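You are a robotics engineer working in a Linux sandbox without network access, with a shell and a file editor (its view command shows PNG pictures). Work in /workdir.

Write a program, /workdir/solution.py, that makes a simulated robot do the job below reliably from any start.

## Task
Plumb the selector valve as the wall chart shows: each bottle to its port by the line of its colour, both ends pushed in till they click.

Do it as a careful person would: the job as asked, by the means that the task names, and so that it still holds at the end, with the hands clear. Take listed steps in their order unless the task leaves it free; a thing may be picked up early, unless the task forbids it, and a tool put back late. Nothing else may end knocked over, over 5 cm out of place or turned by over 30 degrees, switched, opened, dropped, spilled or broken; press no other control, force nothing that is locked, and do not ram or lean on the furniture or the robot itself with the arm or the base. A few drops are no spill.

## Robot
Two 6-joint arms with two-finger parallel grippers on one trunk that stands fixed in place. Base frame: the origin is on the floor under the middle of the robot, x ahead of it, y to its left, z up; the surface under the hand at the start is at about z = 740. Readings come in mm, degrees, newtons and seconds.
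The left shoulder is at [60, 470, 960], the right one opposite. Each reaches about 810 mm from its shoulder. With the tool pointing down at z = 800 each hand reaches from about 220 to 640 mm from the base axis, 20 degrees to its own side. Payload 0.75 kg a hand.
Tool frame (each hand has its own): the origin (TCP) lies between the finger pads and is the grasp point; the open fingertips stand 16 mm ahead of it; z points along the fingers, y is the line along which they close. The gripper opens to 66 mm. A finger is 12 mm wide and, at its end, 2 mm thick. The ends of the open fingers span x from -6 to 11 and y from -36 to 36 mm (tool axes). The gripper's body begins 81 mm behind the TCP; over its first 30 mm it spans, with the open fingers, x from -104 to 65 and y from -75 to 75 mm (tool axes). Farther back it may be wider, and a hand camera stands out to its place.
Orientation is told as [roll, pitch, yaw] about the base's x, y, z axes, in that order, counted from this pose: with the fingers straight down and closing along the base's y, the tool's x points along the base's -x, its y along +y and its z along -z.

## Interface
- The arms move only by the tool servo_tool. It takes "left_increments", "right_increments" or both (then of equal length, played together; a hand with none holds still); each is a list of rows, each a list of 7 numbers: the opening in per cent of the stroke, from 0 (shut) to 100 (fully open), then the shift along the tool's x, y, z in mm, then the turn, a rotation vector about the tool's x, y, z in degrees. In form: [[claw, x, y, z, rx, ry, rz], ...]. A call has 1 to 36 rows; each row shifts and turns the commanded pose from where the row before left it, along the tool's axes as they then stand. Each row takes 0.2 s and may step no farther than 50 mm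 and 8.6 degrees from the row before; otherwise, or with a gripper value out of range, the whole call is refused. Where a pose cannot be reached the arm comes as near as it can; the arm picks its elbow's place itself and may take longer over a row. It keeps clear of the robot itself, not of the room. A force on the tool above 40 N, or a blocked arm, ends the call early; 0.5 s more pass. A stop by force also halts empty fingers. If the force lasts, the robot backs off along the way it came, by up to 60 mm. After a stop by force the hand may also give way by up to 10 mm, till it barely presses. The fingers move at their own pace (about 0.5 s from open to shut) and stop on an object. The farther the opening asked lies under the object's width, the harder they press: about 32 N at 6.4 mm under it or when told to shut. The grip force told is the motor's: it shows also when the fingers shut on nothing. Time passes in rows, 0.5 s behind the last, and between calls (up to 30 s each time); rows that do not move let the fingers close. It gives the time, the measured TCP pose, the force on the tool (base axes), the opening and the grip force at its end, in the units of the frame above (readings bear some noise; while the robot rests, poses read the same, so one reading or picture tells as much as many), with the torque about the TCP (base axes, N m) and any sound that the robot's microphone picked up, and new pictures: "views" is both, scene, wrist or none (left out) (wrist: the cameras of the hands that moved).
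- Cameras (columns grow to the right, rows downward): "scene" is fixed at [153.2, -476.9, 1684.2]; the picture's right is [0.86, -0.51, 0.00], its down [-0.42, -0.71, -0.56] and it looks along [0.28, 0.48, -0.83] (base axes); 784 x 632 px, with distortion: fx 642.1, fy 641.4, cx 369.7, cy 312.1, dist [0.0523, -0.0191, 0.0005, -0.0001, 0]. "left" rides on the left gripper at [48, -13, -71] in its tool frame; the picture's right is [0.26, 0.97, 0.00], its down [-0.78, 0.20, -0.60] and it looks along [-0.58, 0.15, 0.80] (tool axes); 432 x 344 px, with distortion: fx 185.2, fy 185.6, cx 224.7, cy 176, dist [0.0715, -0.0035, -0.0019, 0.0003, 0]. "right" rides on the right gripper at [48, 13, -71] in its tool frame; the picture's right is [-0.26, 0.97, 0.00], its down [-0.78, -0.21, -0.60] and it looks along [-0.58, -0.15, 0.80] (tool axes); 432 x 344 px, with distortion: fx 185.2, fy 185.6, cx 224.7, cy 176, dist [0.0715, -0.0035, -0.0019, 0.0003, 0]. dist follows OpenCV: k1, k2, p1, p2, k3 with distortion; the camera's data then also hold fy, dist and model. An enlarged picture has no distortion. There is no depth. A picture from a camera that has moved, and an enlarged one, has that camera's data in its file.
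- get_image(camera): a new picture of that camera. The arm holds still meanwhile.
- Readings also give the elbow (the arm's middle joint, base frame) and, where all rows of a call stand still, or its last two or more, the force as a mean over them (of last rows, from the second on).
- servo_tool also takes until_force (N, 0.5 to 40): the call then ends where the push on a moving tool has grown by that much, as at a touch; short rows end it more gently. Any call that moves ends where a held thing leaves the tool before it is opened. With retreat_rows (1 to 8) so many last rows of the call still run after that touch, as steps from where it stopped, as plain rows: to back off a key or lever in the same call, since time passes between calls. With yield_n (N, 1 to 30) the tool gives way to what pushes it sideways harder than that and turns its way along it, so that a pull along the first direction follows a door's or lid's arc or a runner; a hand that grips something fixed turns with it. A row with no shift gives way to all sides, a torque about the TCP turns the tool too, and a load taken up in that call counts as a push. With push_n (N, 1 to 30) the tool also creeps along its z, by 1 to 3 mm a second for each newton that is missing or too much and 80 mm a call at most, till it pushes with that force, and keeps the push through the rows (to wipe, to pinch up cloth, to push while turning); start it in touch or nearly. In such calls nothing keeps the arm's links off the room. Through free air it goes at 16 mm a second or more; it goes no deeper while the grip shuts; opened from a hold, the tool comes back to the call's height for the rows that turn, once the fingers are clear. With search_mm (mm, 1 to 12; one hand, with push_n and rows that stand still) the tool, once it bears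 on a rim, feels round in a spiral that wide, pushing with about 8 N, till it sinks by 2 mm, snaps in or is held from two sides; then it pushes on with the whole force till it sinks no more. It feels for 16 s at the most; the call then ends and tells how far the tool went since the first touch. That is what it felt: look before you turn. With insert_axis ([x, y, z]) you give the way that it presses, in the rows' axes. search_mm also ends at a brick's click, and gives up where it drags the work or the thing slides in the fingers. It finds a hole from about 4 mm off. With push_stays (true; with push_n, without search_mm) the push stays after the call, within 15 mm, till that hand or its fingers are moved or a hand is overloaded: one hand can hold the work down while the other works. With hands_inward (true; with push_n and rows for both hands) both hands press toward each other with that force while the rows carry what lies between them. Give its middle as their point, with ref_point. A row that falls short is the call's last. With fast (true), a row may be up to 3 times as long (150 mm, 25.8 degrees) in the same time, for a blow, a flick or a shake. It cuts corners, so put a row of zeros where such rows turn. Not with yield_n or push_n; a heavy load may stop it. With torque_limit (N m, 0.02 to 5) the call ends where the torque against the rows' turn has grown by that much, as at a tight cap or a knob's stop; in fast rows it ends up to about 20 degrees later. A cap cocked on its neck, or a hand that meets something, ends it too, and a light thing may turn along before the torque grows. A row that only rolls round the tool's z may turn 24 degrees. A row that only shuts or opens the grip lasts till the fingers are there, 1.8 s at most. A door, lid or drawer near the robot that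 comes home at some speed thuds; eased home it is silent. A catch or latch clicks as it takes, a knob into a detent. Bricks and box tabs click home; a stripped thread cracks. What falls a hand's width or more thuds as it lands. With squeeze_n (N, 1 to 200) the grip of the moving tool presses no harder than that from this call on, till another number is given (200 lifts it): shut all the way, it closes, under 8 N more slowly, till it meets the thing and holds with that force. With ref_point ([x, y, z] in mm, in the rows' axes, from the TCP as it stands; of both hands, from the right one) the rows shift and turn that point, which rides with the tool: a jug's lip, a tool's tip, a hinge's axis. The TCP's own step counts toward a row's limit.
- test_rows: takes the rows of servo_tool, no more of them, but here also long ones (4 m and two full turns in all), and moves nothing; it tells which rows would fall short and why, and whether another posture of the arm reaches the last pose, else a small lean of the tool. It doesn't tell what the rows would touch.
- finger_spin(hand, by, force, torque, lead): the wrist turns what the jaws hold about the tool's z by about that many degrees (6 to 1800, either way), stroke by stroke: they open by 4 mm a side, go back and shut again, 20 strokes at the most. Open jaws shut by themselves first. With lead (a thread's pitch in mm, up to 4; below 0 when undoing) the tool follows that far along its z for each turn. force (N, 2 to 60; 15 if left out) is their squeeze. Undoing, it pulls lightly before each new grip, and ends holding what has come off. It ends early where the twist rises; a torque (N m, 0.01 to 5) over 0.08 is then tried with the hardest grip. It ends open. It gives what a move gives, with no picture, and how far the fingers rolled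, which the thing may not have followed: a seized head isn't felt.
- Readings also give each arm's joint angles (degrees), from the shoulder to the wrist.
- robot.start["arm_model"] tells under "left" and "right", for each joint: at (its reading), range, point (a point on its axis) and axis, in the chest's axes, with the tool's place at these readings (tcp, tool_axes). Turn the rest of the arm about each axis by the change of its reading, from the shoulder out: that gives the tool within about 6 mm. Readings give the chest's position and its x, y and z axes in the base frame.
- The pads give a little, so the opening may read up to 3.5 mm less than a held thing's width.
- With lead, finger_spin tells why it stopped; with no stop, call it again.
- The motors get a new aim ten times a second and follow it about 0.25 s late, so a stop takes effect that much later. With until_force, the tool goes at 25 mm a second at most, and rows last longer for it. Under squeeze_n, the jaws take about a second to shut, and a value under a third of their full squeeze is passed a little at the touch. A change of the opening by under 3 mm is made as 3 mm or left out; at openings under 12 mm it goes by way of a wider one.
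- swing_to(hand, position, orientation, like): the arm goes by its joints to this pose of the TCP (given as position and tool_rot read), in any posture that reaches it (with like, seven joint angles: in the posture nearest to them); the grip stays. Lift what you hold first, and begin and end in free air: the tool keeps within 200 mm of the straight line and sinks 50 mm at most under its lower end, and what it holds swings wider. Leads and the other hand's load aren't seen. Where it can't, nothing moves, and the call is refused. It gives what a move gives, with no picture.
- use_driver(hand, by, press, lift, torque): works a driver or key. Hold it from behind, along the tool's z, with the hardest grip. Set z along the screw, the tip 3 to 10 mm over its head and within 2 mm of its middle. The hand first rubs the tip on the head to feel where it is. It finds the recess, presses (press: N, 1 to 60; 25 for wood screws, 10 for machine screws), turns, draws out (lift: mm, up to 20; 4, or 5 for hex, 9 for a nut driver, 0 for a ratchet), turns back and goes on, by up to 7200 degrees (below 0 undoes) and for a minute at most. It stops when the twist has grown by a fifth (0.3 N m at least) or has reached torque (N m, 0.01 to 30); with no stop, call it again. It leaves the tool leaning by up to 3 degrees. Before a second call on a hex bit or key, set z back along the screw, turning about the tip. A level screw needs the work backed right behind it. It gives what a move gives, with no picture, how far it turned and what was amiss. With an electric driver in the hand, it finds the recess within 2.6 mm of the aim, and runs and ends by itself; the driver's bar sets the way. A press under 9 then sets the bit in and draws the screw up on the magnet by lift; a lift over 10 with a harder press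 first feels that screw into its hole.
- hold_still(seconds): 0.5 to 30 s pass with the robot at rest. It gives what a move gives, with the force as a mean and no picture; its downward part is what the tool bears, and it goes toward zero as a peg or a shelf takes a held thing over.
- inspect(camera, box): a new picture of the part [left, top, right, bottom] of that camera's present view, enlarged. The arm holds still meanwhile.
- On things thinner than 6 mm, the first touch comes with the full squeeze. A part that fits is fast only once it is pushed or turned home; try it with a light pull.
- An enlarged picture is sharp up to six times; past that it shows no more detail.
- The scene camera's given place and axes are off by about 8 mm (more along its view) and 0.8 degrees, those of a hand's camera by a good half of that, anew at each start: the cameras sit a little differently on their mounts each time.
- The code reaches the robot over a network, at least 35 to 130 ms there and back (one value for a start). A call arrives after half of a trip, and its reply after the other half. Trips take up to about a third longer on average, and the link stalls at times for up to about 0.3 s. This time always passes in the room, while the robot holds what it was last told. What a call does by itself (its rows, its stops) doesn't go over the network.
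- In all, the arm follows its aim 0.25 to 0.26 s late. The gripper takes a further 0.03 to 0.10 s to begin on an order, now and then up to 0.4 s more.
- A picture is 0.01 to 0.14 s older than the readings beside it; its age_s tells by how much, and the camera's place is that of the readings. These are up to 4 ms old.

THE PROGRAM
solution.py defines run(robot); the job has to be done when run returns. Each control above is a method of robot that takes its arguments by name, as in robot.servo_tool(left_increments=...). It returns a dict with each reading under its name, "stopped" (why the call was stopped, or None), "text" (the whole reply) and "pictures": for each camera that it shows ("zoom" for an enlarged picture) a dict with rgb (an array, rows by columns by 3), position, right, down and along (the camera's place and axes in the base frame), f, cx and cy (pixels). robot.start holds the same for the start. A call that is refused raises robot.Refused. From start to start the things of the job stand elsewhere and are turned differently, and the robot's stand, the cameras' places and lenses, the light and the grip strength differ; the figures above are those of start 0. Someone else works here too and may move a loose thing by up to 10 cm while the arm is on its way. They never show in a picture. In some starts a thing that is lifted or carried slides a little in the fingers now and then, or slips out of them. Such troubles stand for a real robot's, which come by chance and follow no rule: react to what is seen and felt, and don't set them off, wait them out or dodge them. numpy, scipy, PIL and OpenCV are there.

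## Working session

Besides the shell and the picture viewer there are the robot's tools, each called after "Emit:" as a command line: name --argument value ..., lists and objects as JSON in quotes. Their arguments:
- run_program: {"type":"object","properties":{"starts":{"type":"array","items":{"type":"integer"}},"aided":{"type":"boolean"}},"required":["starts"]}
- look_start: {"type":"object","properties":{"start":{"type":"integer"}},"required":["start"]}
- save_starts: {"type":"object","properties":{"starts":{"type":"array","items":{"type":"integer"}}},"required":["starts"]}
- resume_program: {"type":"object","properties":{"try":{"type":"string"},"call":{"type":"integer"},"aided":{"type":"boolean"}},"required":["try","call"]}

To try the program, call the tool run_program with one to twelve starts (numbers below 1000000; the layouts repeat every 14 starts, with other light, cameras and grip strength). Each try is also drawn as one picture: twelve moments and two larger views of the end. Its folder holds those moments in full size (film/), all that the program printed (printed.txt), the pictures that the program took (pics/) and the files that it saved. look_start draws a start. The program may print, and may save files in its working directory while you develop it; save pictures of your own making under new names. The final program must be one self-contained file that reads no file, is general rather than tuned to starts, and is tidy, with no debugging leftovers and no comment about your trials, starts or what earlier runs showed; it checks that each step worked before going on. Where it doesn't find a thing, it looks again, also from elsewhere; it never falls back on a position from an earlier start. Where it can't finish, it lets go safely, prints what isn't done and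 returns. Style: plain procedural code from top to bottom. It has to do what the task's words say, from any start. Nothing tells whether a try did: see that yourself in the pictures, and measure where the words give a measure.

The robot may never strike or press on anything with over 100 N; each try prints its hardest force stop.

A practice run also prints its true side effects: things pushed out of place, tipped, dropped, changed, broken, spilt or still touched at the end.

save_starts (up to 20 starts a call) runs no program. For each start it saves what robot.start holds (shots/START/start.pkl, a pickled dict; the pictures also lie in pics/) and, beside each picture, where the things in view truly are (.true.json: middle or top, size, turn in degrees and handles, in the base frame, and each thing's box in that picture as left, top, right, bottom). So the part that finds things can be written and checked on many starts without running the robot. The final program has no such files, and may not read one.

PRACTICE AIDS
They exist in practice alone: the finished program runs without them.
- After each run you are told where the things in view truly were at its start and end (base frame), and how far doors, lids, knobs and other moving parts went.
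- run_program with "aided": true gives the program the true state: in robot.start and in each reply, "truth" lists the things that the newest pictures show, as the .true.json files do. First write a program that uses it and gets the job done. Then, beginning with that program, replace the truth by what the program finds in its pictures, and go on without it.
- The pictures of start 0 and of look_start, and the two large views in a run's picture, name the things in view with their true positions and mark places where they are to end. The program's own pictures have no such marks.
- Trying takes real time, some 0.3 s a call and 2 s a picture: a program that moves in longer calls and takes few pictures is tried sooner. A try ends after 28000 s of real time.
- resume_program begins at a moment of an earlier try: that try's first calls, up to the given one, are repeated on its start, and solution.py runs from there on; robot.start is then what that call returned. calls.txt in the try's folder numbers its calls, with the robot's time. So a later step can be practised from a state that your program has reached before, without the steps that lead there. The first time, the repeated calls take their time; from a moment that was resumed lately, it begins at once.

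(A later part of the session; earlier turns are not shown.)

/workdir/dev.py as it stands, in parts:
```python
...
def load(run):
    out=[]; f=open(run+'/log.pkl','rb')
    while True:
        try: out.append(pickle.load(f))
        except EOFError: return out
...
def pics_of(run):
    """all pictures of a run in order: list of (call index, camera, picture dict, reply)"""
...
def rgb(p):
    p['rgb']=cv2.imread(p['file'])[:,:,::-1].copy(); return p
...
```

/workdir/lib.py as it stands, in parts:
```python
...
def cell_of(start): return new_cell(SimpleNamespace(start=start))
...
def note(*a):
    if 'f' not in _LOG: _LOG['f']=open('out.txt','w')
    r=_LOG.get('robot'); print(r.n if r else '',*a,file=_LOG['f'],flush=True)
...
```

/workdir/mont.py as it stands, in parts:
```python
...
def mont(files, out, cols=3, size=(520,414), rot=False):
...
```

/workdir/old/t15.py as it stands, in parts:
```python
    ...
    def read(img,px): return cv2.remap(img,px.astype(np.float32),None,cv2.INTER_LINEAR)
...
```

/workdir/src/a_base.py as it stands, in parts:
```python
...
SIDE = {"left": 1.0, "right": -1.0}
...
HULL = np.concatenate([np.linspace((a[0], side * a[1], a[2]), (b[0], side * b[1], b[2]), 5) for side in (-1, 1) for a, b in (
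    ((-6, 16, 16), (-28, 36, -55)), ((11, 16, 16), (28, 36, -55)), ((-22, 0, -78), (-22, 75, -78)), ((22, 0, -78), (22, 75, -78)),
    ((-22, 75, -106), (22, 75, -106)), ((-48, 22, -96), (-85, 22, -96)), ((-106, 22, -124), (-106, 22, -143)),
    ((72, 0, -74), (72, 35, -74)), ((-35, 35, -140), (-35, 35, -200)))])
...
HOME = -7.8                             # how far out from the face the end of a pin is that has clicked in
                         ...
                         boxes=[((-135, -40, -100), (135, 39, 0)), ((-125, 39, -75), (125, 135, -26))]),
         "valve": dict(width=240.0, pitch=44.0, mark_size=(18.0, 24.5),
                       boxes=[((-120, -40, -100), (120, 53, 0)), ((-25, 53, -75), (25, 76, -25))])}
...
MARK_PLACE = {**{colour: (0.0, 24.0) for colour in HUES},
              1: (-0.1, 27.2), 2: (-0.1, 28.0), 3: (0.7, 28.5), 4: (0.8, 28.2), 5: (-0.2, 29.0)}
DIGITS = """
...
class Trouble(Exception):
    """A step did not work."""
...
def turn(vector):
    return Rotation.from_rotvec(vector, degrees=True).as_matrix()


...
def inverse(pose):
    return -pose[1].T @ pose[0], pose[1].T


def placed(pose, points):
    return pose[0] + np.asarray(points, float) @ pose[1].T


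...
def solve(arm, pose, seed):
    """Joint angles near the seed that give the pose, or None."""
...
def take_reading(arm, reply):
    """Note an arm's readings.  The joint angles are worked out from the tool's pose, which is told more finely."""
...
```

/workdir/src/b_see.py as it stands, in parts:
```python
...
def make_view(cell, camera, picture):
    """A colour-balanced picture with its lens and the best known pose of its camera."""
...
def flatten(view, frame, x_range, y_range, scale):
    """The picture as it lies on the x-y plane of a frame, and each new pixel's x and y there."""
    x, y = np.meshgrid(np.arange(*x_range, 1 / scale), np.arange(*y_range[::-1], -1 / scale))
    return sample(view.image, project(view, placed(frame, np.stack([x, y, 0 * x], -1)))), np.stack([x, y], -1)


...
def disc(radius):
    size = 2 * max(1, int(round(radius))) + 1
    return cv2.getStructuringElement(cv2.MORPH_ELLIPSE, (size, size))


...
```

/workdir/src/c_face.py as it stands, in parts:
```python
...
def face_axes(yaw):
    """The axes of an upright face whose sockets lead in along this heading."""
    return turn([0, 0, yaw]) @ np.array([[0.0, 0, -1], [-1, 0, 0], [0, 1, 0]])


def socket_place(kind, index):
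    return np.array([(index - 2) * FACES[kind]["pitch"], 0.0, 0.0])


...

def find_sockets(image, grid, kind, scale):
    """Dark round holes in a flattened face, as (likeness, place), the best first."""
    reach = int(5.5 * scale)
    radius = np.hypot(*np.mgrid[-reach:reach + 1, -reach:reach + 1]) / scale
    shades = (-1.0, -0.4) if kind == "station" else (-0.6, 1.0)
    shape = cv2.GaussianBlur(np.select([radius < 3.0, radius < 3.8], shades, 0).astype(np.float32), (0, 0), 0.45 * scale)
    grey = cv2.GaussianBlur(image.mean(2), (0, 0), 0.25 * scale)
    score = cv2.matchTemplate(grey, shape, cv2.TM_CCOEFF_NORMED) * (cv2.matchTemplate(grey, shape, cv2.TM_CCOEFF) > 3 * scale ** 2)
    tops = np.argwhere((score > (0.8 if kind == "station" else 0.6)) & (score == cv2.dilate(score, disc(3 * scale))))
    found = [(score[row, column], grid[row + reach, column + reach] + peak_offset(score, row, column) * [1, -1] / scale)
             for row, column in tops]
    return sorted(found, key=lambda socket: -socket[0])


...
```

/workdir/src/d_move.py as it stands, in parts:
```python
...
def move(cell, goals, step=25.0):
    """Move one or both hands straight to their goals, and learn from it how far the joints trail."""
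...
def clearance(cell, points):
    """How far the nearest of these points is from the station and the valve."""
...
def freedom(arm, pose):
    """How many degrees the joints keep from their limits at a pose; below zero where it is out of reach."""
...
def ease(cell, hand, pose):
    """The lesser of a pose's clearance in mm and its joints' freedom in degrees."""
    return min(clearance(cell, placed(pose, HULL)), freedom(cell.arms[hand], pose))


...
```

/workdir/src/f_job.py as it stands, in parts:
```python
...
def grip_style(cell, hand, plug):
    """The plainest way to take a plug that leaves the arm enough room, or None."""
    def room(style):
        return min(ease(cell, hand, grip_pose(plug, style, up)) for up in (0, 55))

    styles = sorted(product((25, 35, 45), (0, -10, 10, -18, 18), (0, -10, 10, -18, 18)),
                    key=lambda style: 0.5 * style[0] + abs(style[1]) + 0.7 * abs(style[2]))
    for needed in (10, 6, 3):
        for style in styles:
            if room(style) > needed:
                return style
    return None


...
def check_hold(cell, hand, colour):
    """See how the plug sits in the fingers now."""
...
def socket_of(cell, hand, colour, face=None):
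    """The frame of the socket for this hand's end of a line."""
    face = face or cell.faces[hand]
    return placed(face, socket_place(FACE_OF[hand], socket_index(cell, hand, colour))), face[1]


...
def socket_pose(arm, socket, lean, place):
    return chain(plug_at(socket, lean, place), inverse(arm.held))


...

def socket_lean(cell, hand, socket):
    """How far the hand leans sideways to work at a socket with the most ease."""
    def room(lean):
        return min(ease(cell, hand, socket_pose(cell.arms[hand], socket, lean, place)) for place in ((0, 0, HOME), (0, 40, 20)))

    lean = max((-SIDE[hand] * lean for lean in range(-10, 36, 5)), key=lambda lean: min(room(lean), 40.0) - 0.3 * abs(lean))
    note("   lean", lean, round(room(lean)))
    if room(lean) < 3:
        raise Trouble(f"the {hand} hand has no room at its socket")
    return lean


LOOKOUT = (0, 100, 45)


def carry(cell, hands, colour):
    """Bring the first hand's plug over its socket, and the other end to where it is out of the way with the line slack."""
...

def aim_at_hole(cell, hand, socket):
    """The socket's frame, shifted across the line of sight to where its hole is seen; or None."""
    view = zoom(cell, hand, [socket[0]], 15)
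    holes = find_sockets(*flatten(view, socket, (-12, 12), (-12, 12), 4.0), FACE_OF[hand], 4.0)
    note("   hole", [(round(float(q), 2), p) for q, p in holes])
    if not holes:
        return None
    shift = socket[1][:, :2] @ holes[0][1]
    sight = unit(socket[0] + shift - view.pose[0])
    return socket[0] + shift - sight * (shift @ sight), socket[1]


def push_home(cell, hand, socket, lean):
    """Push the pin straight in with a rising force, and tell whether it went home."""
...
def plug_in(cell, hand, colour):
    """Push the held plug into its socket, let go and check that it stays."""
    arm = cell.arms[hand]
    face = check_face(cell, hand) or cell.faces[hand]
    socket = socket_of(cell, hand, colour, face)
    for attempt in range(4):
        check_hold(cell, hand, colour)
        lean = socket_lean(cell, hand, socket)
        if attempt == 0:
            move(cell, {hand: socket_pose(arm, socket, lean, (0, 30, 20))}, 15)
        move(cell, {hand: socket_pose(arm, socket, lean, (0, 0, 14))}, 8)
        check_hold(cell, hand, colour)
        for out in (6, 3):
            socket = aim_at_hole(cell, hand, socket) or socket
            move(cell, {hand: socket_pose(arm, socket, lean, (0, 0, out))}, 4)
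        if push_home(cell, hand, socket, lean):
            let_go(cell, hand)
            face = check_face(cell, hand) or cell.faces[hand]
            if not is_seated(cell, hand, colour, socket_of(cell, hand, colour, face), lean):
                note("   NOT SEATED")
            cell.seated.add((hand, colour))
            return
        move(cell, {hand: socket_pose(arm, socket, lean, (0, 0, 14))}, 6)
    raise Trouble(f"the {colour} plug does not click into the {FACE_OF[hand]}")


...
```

View /workdir/runs/021_start0/film.png

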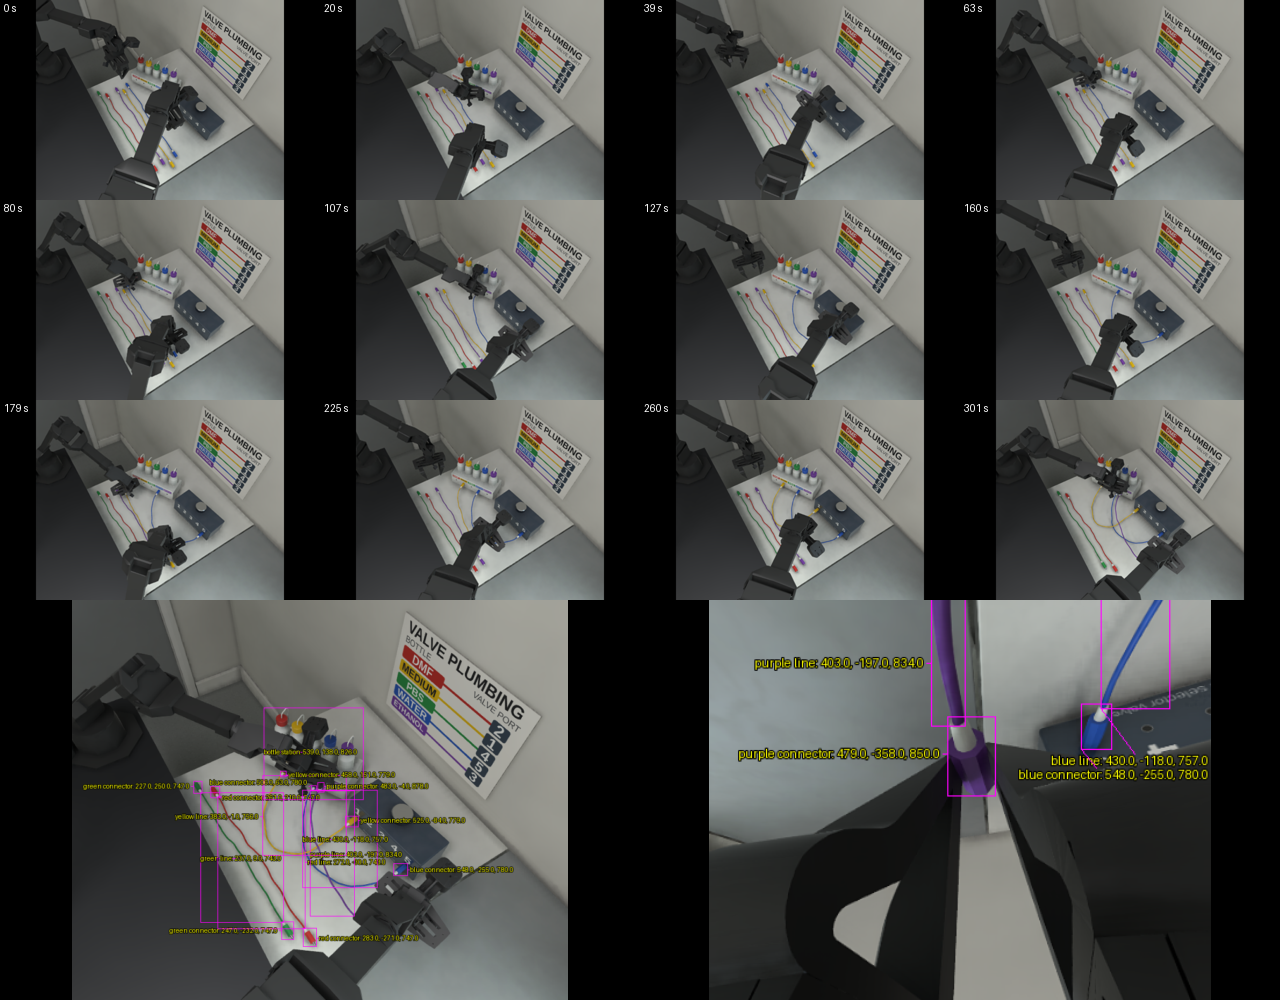

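```bash
cd /workdir && cat > pk.py <<'E'
# usage: pk.py RUN COLS WIDTH call...   montage of the pictures taken by those calls
import sys,subprocess,glob,os
sys.path.insert(0,'/workdir')
from dev import pics_of
run=glob.glob(f'/workdir/runs/{sys.argv[1]}*')[0]
P={}
for i,cam,p,r in pics_of(run): P.setdefault(i,[]).append(p['file'])
files=[]
for a in sys.argv[4:]:
    lo,hi=(a.split('-')+[a])[:2] if '-' in a else (a,a)
    for i in range(int(lo),int(hi)+1):
        files+=P.get(i,[])
print([os.path.basename(f) for f in files])
if os.path.exists('/workdir/view/m.png'): os.remove('/workdir/view/m.png')
subprocess.run(['python3','/workdir/mont.py',sys.argv[2],sys.argv[3],*files])
E
python3 pk.py 021 3 600 102 107 109 126 127 186 191 193 210
```

```text
['121_zoom.png', '127_zoom.png', '130_zoom.png', '149_zoom.png', '150_zoom.png', '216_zoom.png', '221_zoom.png', '223_zoom.png', '242_zoom.png']
```

View /workdir/view/m.png

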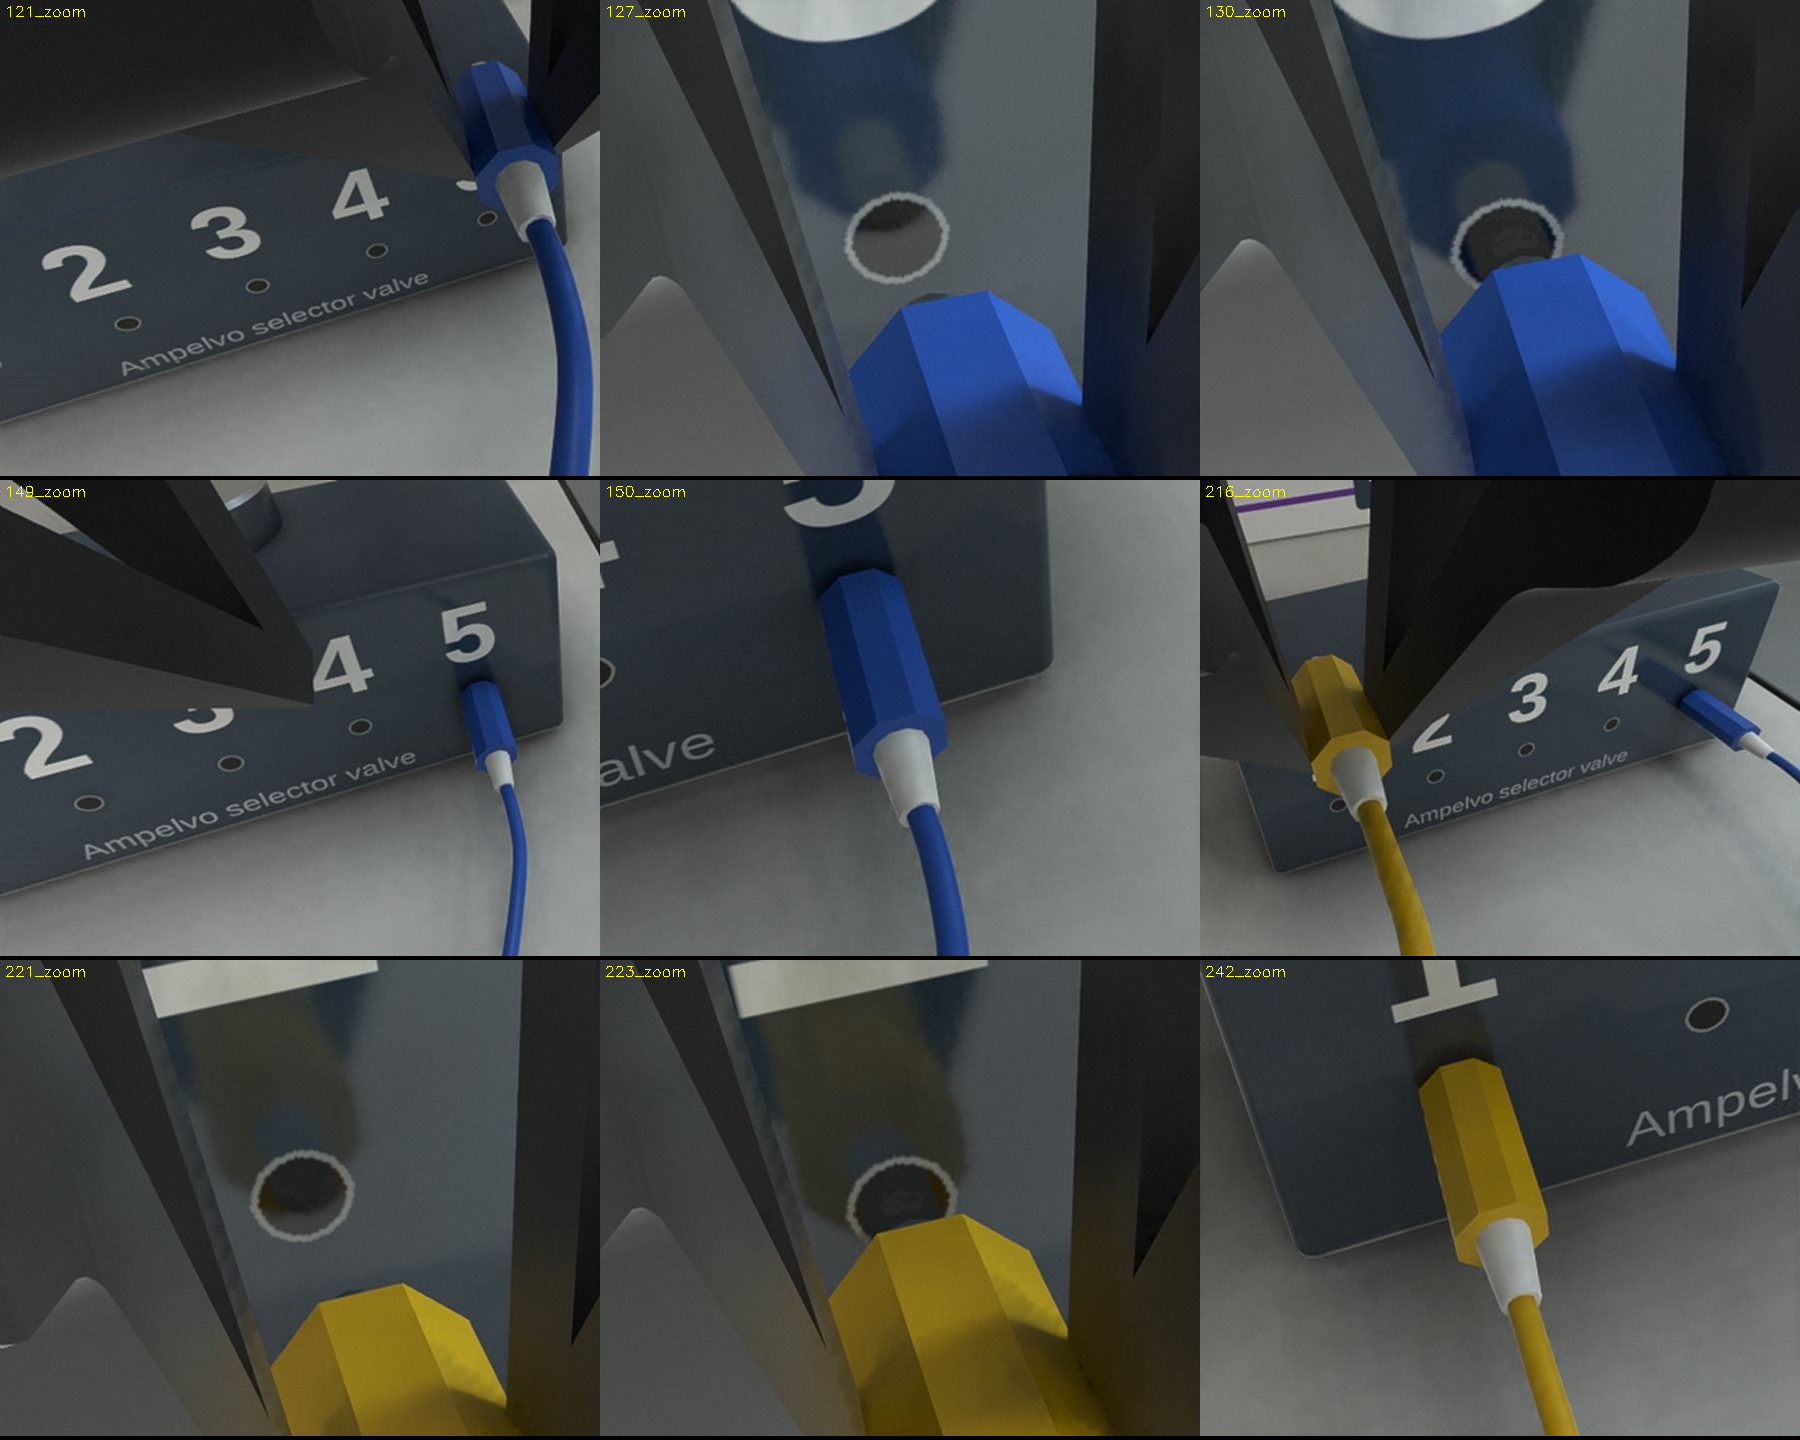

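```bash
cd /workdir && cat > u2.py <<'E'
from lib import *
st=pickle.load(open('shots/0/start.pkl','rb')); cell=cell_of(st)
a=cell.arms['left']
for c,yaw in (((538,138),28),((570,72),-2),((580,119),-9),((590,60),20),((612,65),10)):
    A=face_axes(yaw); face=(np.array([*c,780.])+50*A[:,2],A); cell.faces={'left':face}
    s=(placed(face,socket_place('station',4)),A); print('socket',s[0],yaw)
    for tilt in (25,35):
      a.held=(np.array([1.5,0,12]),turn([0,tilt-180,0]))
      for lean in (0,-15,-25,-35,-45):
        P=socket_pose(a,s,lean,(0,0,HOME)); q=solve(a,P,[45,35,80,0,60,45+yaw])
        P2=socket_pose(a,s,lean,LOOKOUT); q2=solve(a,P2,[45,35,80,0,60,45+yaw])
        H=placed(P,HULL); body=HULL[:,2]<-30
        print('  ',tilt,lean,None if q is None else q.round(),None if q2 is None else q2.round(),round(freedom(a,P)),'clear',round(clearance(cell,H[body])),round(clearance(cell,H[~body])),'low',round(H[body][:,2].min()-740))
E
python3 u2.py
```

```text
socket [540.8   26.23 780.  ] 28
   25 0 None None -90 clear 8 7 low 75
   25 -15 [ 51.  61.  46. -26.  57.  93.] [ 56.  52.  44. -25.  68.  94.] 9 clear 8 7 low 66
   25 -25 [ 50.  54.  62. -32.  39. 104.] [ 56.  44.  62. -29.  51. 103.] 16 clear 8 7 low 59
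   25 -35 [ 49.  51.  73. -46.  24. 123.] [ 55.  39.  74. -38.  36. 116.] 14 clear 1 7 low 51
   25 -45 [ 49.  49.  81. -86.  15. 166.] [ 55.  36.  84. -58.  23. 141.] 5 clear 1 7 low 39
   35 0 None None -90 clear 28 7 low 68
   35 -15 [ 54.  63.  46. -39.  58. 104.] [ 59.  53.  45. -37.  69. 101.] 7 clear 24 7 low 59
   35 -25 [ 54.  57.  61. -48.  44. 120.] [ 59.  46.  61. -43.  55. 115.] 13 clear 24 7 low 52
   35 -35 [ 53.  53.  71. -64.  33. 141.] [ 59.  42.  72. -53.  43. 131.] 17 clear 24 7 low 45
   35 -45 [ 53.  52.  79. -89.  28. 171.] [ 59.  39.  81. -70.  35. 154.] 4 clear 24 7 low 31
socket [516.54 -26.19 780.  ] -2
   25 0 None [ 59.  53.  40. -22.  73.  60.] -90 clear 8 7 low 75
   25 -15 [ 51.  58.  52. -14.  43.  61.] [ 56.  42.  63. -15.  49.  64.] 12 clear 8 7 low 66
   25 -25 [49. 54. 63. -6. 29. 57.] [53. 37. 74. -9. 35. 63.] 16 clear 8 7 low 59
   25 -35 [47. 51. 72. 15. 16. 40.] [51. 35. 82.  3. 21. 55.] 6 clear 1 7 low 51
   25 -45 [ 45.  51.  78.  78.  11. -20.] [49. 33. 89. 43. 11. 18.] 1 clear 1 7 low 39
   35 0 [ 57.  65.  40. -34.  58.  69.] [ 61.  49.  53. -33.  63.  71.] 5 clear 28 7 low 68
   35 -15 [ 54.  56.  60. -34.  36.  80.] [ 59.  40.  70. -32.  43.  80.] 14 clear 24 7 low 59
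   35 -25 [ 52.  52.  70. -36.  22.  88.] [ 57.  36.  79. -33.  29.  87.] 12 clear 24 7 low 52
   35 -35 [ 50.  51.  77. -51.   8. 108.] [ 55.  34.  87. -40.  16.  99.] -2 clear 24 7 low 45
   35 -45 [49. 50. 82.  8. -7. 53.] [ 53.  33.  93. -93.   5. 157.] -17 clear 24 7 low 31
socket [514.97  28.05 780.  ] -9
   25 0 [ 50.  54.  59. -21.  50.  53.] [ 54.  37.  70. -21.  56.  55.] 16 clear 8 7 low 75
   25 -15 [46. 48. 72. -8. 31. 46.] [50. 31. 83. -9. 38. 50.] 21 clear 8 7 low 66
   25 -25 [43. 46. 79. 13. 21. 30.] [47. 28. 89.  5. 27. 40.] 11 clear 8 7 low 59
   25 -35 [41. 45. 84. 52. 16. -7.] [44. 27. 95. 33. 19. 15.] 6 clear 1 7 low 51
   25 -45 [ 38.  46.  88.  91.  21. -43.] [ 41.  27. 100.  75.  19. -24.] 11 clear 1 7 low 39
   35 0 [ 53.  51.  69. -38.  40.  69.] [ 57.  34.  80. -35.  47.  68.] 19 clear 28 7 low 68
   35 -15 [ 49.  46.  80. -34.  21.  73.] [ 53.  29.  90. -30.  29.  71.] 11 clear 24 7 low 59
   35 -25 [ 46.  45.  86. -28.   9.  71.] [ 50.  27.  96. -24.  17.  70.] -1 clear 24 7 low 52
   35 -35 [ 44.  44.  90. 123.   4. -76.] [ 48.  26. 101.   5.   5.  45.] -6 clear 24 7 low 45
   35 -45 [ 41.  45.  93. 139.  16. -88.] [ 45.  26. 106. 129.   9. -74.] 6 clear 24 7 low 31
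socket [577.22 -51.07 780.  ] 20
   25 0 None None -90 clear 8 7 low 75
   25 -15 None None -90 clear 8 7 low 66
   25 -25 None None -90 clear 8 7 low 59
   25 -35 [ 50.  69.  35. -21.  37.  90.] [ 55.  55.  44. -23.  44.  94.] 1 clear 1 7 low 51
   25 -45 [ 49.  64.  51. -31.  19. 104.] [ 54.  49.  59. -31.  26. 107.] 6 clear 1 7 low 39
   35 0 None None -90 clear 28 7 low 68
   35 -15 None None -90 clear 24 7 low 59
   35 -25 None None -90 clear 24 7 low 52
   35 -35 [ 53.  71.  35. -40.  39. 108.] [ 58.  57.  43. -40.  47. 108.] -1 clear 24 7 low 45
   35 -45 [ 52.  66.  49. -59.  26. 133.] [ 58.  52.  57. -53.  33. 128.] 4 clear 24 7 low 31
socket [580.12 -42.16 780.  ] 10
   25 0 None None -90 clear 8 7 low 75
   25 -15 None None -90 clear 8 7 low 66
   25 -25 [ 48.  76.  18. -11.  53.  68.] [ 53.  55.  40. -14.  52.  74.] -6 clear 8 7 low 59
   25 -35 [47. 65. 44. -8. 29. 70.] [ 51.  48.  57. -12.  34.  77.] 5 clear 1 7 low 51
   25 -45 [45. 61. 56.  5. 13. 61.] [50. 45. 68. -8. 18. 77.] 3 clear 1 7 low 39
   35 0 None None -90 clear 28 7 low 68
   35 -15 None [ 57.  66.  20. -28.  69.  76.] -90 clear 24 7 low 59
   35 -25 [ 51.  70.  32. -29.  43.  84.] [ 56.  53.  47. -31.  48.  88.] 0 clear 24 7 low 52
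   35 -35 [ 50.  64.  49. -36.  26.  98.] [ 55.  48.  60. -36.  32. 100.] 6 clear 24 7 low 45
   35 -45 [ 49.  61.  58. -59.  13. 127.] [ 54.  45.  70. -52.  19. 121.] 3 clear 24 7 low 31
```

```bash
cd /workdir && python3 - <<'E'
p='src/a_base.py'; s=open(p).read()
s=s.replace('pitch=44.0, mark_size=(18.0, 24.5)','pitch=43.1, mark_size=(17.6, 24.0)')
s=s.replace("1: (-0.1, 27.2), 2: (-0.1, 28.0), 3: (0.7, 28.5), 4: (0.8, 28.2), 5: (-0.2, 29.0)}","1: (-0.1, 26.6), 2: (-0.1, 27.4), 3: (0.7, 27.9), 4: (0.8, 27.6), 5: (-0.2, 28.4)}")
open(p,'w').write(s)
p='src/f_job.py'; s=open(p).read()
s=s.replace("product((25, 35, 45),","product((30, 38, 46),")
old=s[s.index("def socket_lean("):s.index("LOOKOUT =")]
new='''def socket_lean(cell, hand, socket):
    """How far the hand leans sideways to work at a socket with the most ease."""
    arm = cell.arms[hand]

    def room(lean):
        home, over = (socket_pose(arm, socket, lean, place) for place in ((0, 0, HOME), LOOKOUT))
        return min(freedom(arm, home), freedom(arm, over), 5 + clearance(cell, placed(home, HULL[HULL[:, 2] < -30])))

    lean = max((-SIDE[hand] * lean for lean in range(-10, 46, 5)), key=lambda lean: min(room(lean), 25.0) - 0.2 * abs(lean))
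    note("   lean", lean, round(room(lean)), solve(arm, socket_pose(arm, socket, lean, (0, 0, HOME)), arm.angles))
    if room(lean) < 2:
        raise Trouble(f"the {hand} hand has no room at its socket")
    return lean


'''
s=s.replace(old,new); open(p,'w').write(s)
E
cat > u3.py <<'E'
from lib import *
run='runs/021_start0'
d=pickle.load(open(run+'/ck_ready_42.pkl','rb'))[0]; cell=SimpleNamespace(**d)
out=[]
for i,cam,p,r in pics_of(run):
    if i in (107,109,191,193):
        take_reading(cell.arms['right'],r); v=make_view(cell,'right',rgb(p))
        s=socket_of(cell,'right','blue' if i<150 else 'yellow'); s=(s[0]+s[1]@[0,-1.6,0.6],s[1])
        im,grid=flatten(v,s,(-12,12),(-12,12),4.0)
        scale=4; reach=int(5.5*scale); radius=np.hypot(*np.mgrid[-reach:reach+1,-reach:reach+1])/scale
        res=[]
        for R in (3.0,3.2,3.4,3.6):
            shape=np.exp(-((radius-R)/0.35)**2).astype(np.float32); g=im.min(2); g=g-cv2.morphologyEx(g,cv2.MORPH_OPEN,disc(3))
            sc=cv2.matchTemplate(g,shape,cv2.TM_CCOEFF_NORMED); rc=np.unravel_index(sc.argmax(),sc.shape); res.append((R,round(float(sc.max()),2),grid[rc[0]+reach,rc[1]+reach]))
        print(i,res); out.append(np.hstack([im[:,:,::-1],np.dstack([g*2]*3)]))
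cv2.imwrite('view/m.png',cv2.resize(np.clip(np.hstack(out),0,255).astype(np.uint8),None,fx=2,fy=2))
E
rm -f view/m.png; python3 u3.py
```

```text
107 [(3.0, 0.31, array([1.25, 0.25])), (3.2, 0.38, array([1.25, 0.  ])), (3.4, 0.56, array([1.75, 0.  ])), (3.6, 0.85, array([2., 0.]))]
109 [(3.0, 0.42, array([2.25, 0.  ])), (3.2, 0.47, array([ 2.25, -0.25])), (3.4, 0.56, array([ 2.25, -0.5 ])), (3.6, 0.68, array([ 2.25, -0.75]))]
191 [(3.0, 0.29, array([0.5 , 1.25])), (3.2, 0.36, array([0. , 0.5])), (3.4, 0.55, array([0.25, 0.5 ])), (3.6, 0.85, array([0.5, 0.5]))]
193 [(3.0, 0.43, array([0.75, 0.75])), (3.2, 0.48, array([0.75, 0.5 ])), (3.4, 0.57, array([0.75, 0.25])), (3.6, 0.69, array([0.75, 0.  ]))]
```

View /workdir/view/m.png

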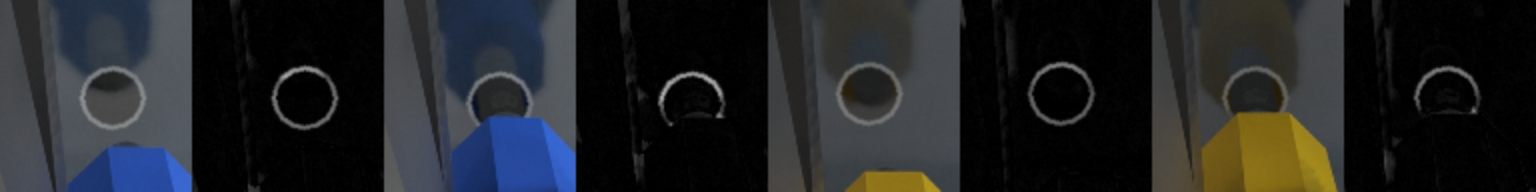

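```bash
cd /workdir && python3 - <<'E'
p='src/c_face.py'; s=open(p).read()
old=s[s.index("def find_sockets("):s.index("    score = cv2.matchTemplate(grey, shape, cv2.TM_CCOEFF_NORMED)")]
new='''def find_sockets(image, grid, kind, scale, close=False):
    """Round holes in a flattened face, as (likeness, place), the best first.

    From close by, the valve's glossy face mirrors the hand, so that only the thin light ring round a port stands out.
    """
    reach = int(5.5 * scale)
    radius = np.hypot(*np.mgrid[-reach:reach + 1, -reach:reach + 1]) / scale
    grey = cv2.GaussianBlur(image.mean(2), (0, 0), 0.25 * scale)
    radii, shades = (3.0, 3.8), (-1.0, -0.4) if kind == "station" else (-0.6, 1.0)
    if close and kind == "valve":
        grey, radii, shades = cv2.morphologyEx(grey, cv2.MORPH_TOPHAT, disc(scale)), (3.3, 4.0), (0.0, 4.0)
    shape = cv2.GaussianBlur(np.select([radius < limit for limit in radii], shades, 0).astype(np.float32), (0, 0), (0.2 if close else 0.45) * scale)
'''
s=s.replace(old,new); open(p,'w').write(s)
p='src/f_job.py'; s=open(p).read()
s=s.replace("FACE_OF[hand], 4.0)","FACE_OF[hand], 4.0, close=True)")
old=s[s.index("        if attempt == 0:\n"):s.index("        if push_home(")]
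new='''        if attempt == 0:
            move(cell, {hand: socket_pose(arm, socket, lean, (0, 30, 24))}, 15)
        move(cell, {hand: socket_pose(arm, socket, lean, aiming_place(arm))}, 8)
        check_hold(cell, hand, colour)
        socket = aim_at_hole(cell, hand, socket) or socket
        for out in (8, 3):
            move(cell, {hand: socket_pose(arm, socket, lean, (0, 0, out))}, 4)
'''
s=s.replace(old,new)
s=s.replace('''def aim_at_hole(''','''def aiming_place(arm):
    """Where the pin waits in front of a socket so that the camera sees the hole over the plug."""
    out = 16.0
    sight = placed(inverse(arm.held), arm.mount[0] + arm.camera_shift) - [PLUG_HALF, 0, PLUG_RADIUS]
    hidden_up_to = PLUG_RADIUS + (out + PIN_END - PLUG_HALF) * sight[2] / sight[0]
    return 0.0, min(0.0, -6.0 - hidden_up_to), out


def aim_at_hole(''')
open(p,'w').write(s)
E
cat > u3.py <<'E'
from lib import *
run='runs/021_start0'
d=pickle.load(open(run+'/ck_ready_42.pkl','rb'))[0]; cell=SimpleNamespace(**d)
for i,cam,p,r in pics_of(run):
    if i in (107,109,191,193,77,79,161,163):
        h='right' if i in (107,109,191,193) else 'left'
        take_reading(cell.arms[h],r); v=make_view(cell,h,rgb(p))
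        s=socket_of(cell,h,'blue' if i<150 else 'yellow')
        print(i,find_sockets(*flatten(v,s,(-12,12),(-12,12),4.0),FACE_OF[h],4.0,True))
a=cell.arms['left']
for t in (25,30,38,46): a.held=(np.array([1.5,0,12]),turn([0,t-180,0])); print(aiming_place(a))
E
python3 u3.py
```

```text
77 [(np.float32(0.97292763), array([-0.09, -1.59]))]
79 [(np.float32(0.849388), array([-0.45, -2.12]))]
107 [(np.float32(0.8986042), array([ 2.03, -2.02]))]
109 [(np.float32(0.65090543), array([ 2.38, -2.66]))]
161 [(np.float32(0.9785099), array([-0.1 , -2.43]))]
163 [(np.float32(0.97000843), array([-0.16, -2.47]))]
191 [(np.float32(0.8917349), array([ 0.57, -1.49]))]
193 [(np.float32(0.647535), array([ 0.83, -1.93]))]
(0.0, 0.0, 16.0)
(0.0, np.float64(-1.4352786578546208), 16.0)
(0.0, np.float64(-5.1204083013290695), 16.0)
(0.0, np.float64(-8.510935265214087), 16.0)
```

Emit:
run_program --starts '[0,1,2,3]' --aided true

```text
start 0: the program ran to its end; ended at 476 s after 390 calls; force stops 0; side effects: none; picture: runs/022_start0/film.png
truly, at the start (base frame, mm): green line middle [237.0, 9.0, 743.0]; green connector middle [227.0, 250.0, 747.0], turned -2.0 degrees; red line middle [272.0, -30.0, 743.0]; red connector middle [261.0, 210.0, 747.0], turned -10.0 degrees; red connector middle [283.0, -271.0, 747.0], turned -3.0 degrees; purple line middle [327.0, -22.0, 743.0]; purple connector middle [325.0, 219.0, 747.0], turned -7.0 degrees; purple connector middle [328.0, -263.0, 747.0], turned -4.0 degrees; yellow line middle [358.0, -55.0, 743.0]; yellow connector middle [356.0, 186.0, 747.0], turned -7.0 degrees; yellow connector middle [359.0, -295.0, 747.0], turned -6.0 degrees; blue line middle [395.0, -23.0, 743.0]; blue connector middle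 [392.0, 218.0, 747.0], turned -5.0 degrees; blue connector middle [397.0, -263.0, 747.0], turned -6.0 degrees; bottle station middle [538.0, 138.0, 826.0], turned -62.0 degrees; selector valve middle [601.0, -161.0, 797.0], turned -83.0 degrees
truly, at the end (base frame, mm): green line middle [237.0, 9.0, 743.0]; green connector middle [227.0, 250.0, 747.0], turned -2.0 degrees; green connector middle [247.0, -232.0, 747.0], turned -6.0 degrees; red line middle [391.0, 5.0, 761.0]; red connector middle [436.0, 193.0, 780.0], turned -29.0 degrees; red connector middle [528.0, -127.0, 780.0], turned -127.0 degrees; purple line middle [418.0, -104.0, 757.0]; purple connector middle [532.0, 17.0, 779.0], turned -53.0 degrees; purple connector middle [537.0, -170.0, 780.0], turned 106.0 degrees; yellow line middle [384.0, 0.0, 756.0]; yellow connector middle [461.0, 150.0, 780.0], turned -35.0 degrees; yellow connector middle [524.0, -84.0, 780.0], turned -94.0 degrees; blue line middle [434.0, -120.0, 756.0]; blue connector middle [511.0, 64.0, 779.0], turned -58.0 degrees; blue connector middle [547.0, -255.0, 780.0], turned 104.0 degrees; selector valve middle [601.0, -161.0, 797.0], turned -83.0 degrees

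start 1: the program ran to its end; ended at 325 s after 252 calls; force stops 0; side effects: ln purple line a is still touched; ln purple line b is still touched; picture: runs/022_start1/film.png
truly, at the start (base frame, mm): green line middle [223.0, -7.0, 743.0]; green connector middle [222.0, 234.0, 747.0], turned -4.0 degrees; green connector middle [225.0, -248.0, 747.0], turned -8.0 degrees; red line middle [269.0, 35.0, 743.0]; red connector middle [273.0, 276.0, 747.0], turned -13.0 degrees; red connector middle [266.0, -205.0, 747.0], turned -6.0 degrees; purple line middle [305.0, 41.0, 743.0]; purple connector middle [306.0, 281.0, 747.0], turned -7.0 degrees; purple connector middle [305.0, -200.0, 747.0], turned -5.0 degrees; yellow line middle [354.0, -39.0, 743.0]; yellow connector middle [348.0, 201.0, 747.0], turned -5.0 degrees; yellow connector middle [361.0, -280.0, 747.0], turned -5.0 degrees; blue line middle [431.0, -12.0, 743.0]; blue connector middle [446.0, 229.0, 747.0], turned -9.0 degrees; blue connector middle [416.0, -252.0, 747.0], turned -11.0 degrees; bottle station middle [544.0, 148.0, 826.0], turned -81.0 degrees
truly, at the end (base frame, mm): green line middle [223.0, -7.0, 743.0]; green connector middle [222.0, 234.0, 747.0], turned -4.0 degrees; green connector middle [225.0, -248.0, 747.0], turned -8.0 degrees; red line middle [266.0, 35.0, 743.0]; red connector middle [273.0, 276.0, 747.0], turned -23.0 degrees; red connector middle [266.0, -206.0, 747.0], turned -6.0 degrees; purple line middle [308.0, -72.0, 816.0]; purple connector middle [444.0, 29.0, 880.0], turned -75.0 degrees; purple connector middle [362.0, -166.0, 857.0], turned 22.0 degrees; yellow line middle [365.0, 46.0, 756.0]; yellow connector middle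 [473.0, 188.0, 780.0], turned -55.0 degrees; yellow connector middle [471.0, -69.0, 779.0], turned 139.0 degrees; blue line middle [409.0, -85.0, 759.0]; blue connector middle [488.0, 89.0, 780.0], turned -65.0 degrees; blue connector middle [516.0, -233.0, 780.0], turned -76.0 degrees; bottle station middle [544.0, 148.0, 826.0], turned -81.0 degrees

start 2: the program ran to its end; ended at 73 s after 66 calls; force stops 0; side effects: ln red line a is still touched; ln red line b is still touched; picture: runs/022_start2/film.png
truly, at the start (base frame, mm): green line middle [216.0, 63.0, 743.0]; green connector middle [230.0, 304.0, 747.0], turned -8.0 degrees; green connector middle [202.0, -177.0, 747.0], turned -11.0 degrees; red line middle [276.0, 81.0, 743.0]; red connector middle [267.0, 322.0, 747.0], turned -10.0 degrees; red connector middle [285.0, -160.0, 747.0], turned -3.0 degrees; purple line middle [385.0, 40.0, 743.0]; purple connector middle [325.0, 260.0, 747.0], turned -15.0 degrees; purple connector middle [438.0, -186.0, 747.0], turned -12.0 degrees; yellow line middle [412.0, 102.0, 743.0]; yellow connector middle [364.0, 338.0, 747.0], turned 0.0 degrees; yellow connector middle [461.0, -133.0, 747.0], turned 5.0 degrees; blue line middle [382.0, 53.0, 744.0]; blue connector middle [437.0, 270.0, 747.0], turned -170.0 degrees; blue connector middle [345.0, -165.0, 747.0], turned -20.0 degrees; bottle station middle [588.0, 217.0, 826.0], turned -91.0 degrees
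truly, at the end (base frame, mm): green line middle [216.0, 63.0, 743.0]; green connector middle [230.0, 304.0, 747.0], turned -8.0 degrees; green connector middle [202.0, -177.0, 747.0], turned -11.0 degrees; red line middle [291.0, 80.0, 770.0]; red connector middle [269.0, 296.0, 807.0], turned 124.0 degrees; red connector middle [286.0, -134.0, 808.0], turned -95.0 degrees; purple line middle [385.0, 40.0, 743.0]; purple connector middle [325.0, 260.0, 747.0], turned -15.0 degrees; purple connector middle [438.0, -186.0, 747.0], turned -12.0 degrees; yellow line middle [412.0, 102.0, 743.0]; yellow connector middle [364.0, 338.0, 747.0], turned 0.0 degrees; yellow connector middle [461.0, -133.0, 747.0], turned 5.0 degrees; blue line middle [382.0, 53.0, 744.0]; blue connector middle [437.0, 270.0, 747.0], turned -170.0 degrees; blue connector middle [345.0, -165.0, 747.0], turned -20.0 degrees; selector valve middle [581.0, -67.0, 797.0], turned -87.0 degrees

start 3: the program ran to its end; ended at 281 s after 239 calls; force stops 0; side effects: ln purple line a is still touched; ln purple line b is still touched; picture: runs/022_start3/film.png
truly, at the start (base frame, mm): green line middle [213.0, 49.0, 743.0]; green connector middle [225.0, 289.0, 747.0], turned -7.0 degrees; green connector middle [200.0, -192.0, 747.0], turned -11.0 degrees; red line middle [257.0, 82.0, 743.0]; red connector middle [264.0, 323.0, 747.0], turned -14.0 degrees; red connector middle [249.0, -159.0, 747.0], turned -7.0 degrees; purple line middle [301.0, 107.0, 743.0]; purple connector middle [302.0, 347.0, 747.0], turned -7.0 degrees; purple connector middle [301.0, -134.0, 747.0], turned -5.0 degrees; yellow line middle [341.0, 75.0, 743.0]; yellow connector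 middle [340.0, 316.0, 747.0], turned -7.0 degrees; yellow connector middle [343.0, -165.0, 747.0], turned -6.0 degrees; blue line middle [392.0, 111.0, 743.0]; blue connector middle [385.0, 352.0, 747.0], turned -4.0 degrees; blue connector middle [399.0, -130.0, 747.0], turned -5.0 degrees; selector valve middle [528.0, -65.0, 797.0], turned -101.0 degrees
truly, at the end (base frame, mm): green line middle [213.0, 49.0, 743.0]; green connector middle [225.0, 289.0, 747.0], turned -7.0 degrees; green connector middle [200.0, -192.0, 747.0], turned -11.0 degrees; red line middle [257.0, 82.0, 743.0]; red connector middle [264.0, 323.0, 747.0], turned -14.0 degrees; red connector middle [249.0, -159.0, 747.0], turned -7.0 degrees; purple line middle [311.0, 106.0, 771.0]; purple connector middle [302.0, 319.0, 808.0], turned -28.0 degrees; purple connector middle [303.0, -107.0, 809.0], turned -85.0 degrees; yellow line middle [418.0, 192.0, 758.0]; yellow connector middle [561.0, 288.0, 780.0], turned -105.0 degrees; yellow connector middle [481.0, 32.0, 780.0], turned -101.0 degrees; blue line middle [406.0, 49.0, 756.0]; blue connector middle [531.0, 192.0, 779.0], turned 63.0 degrees; blue connector middle [449.0, -137.0, 780.0], turned -133.0 degrees; selector valve middle [529.0, -65.0, 797.0], turned -101.0 degrees
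```

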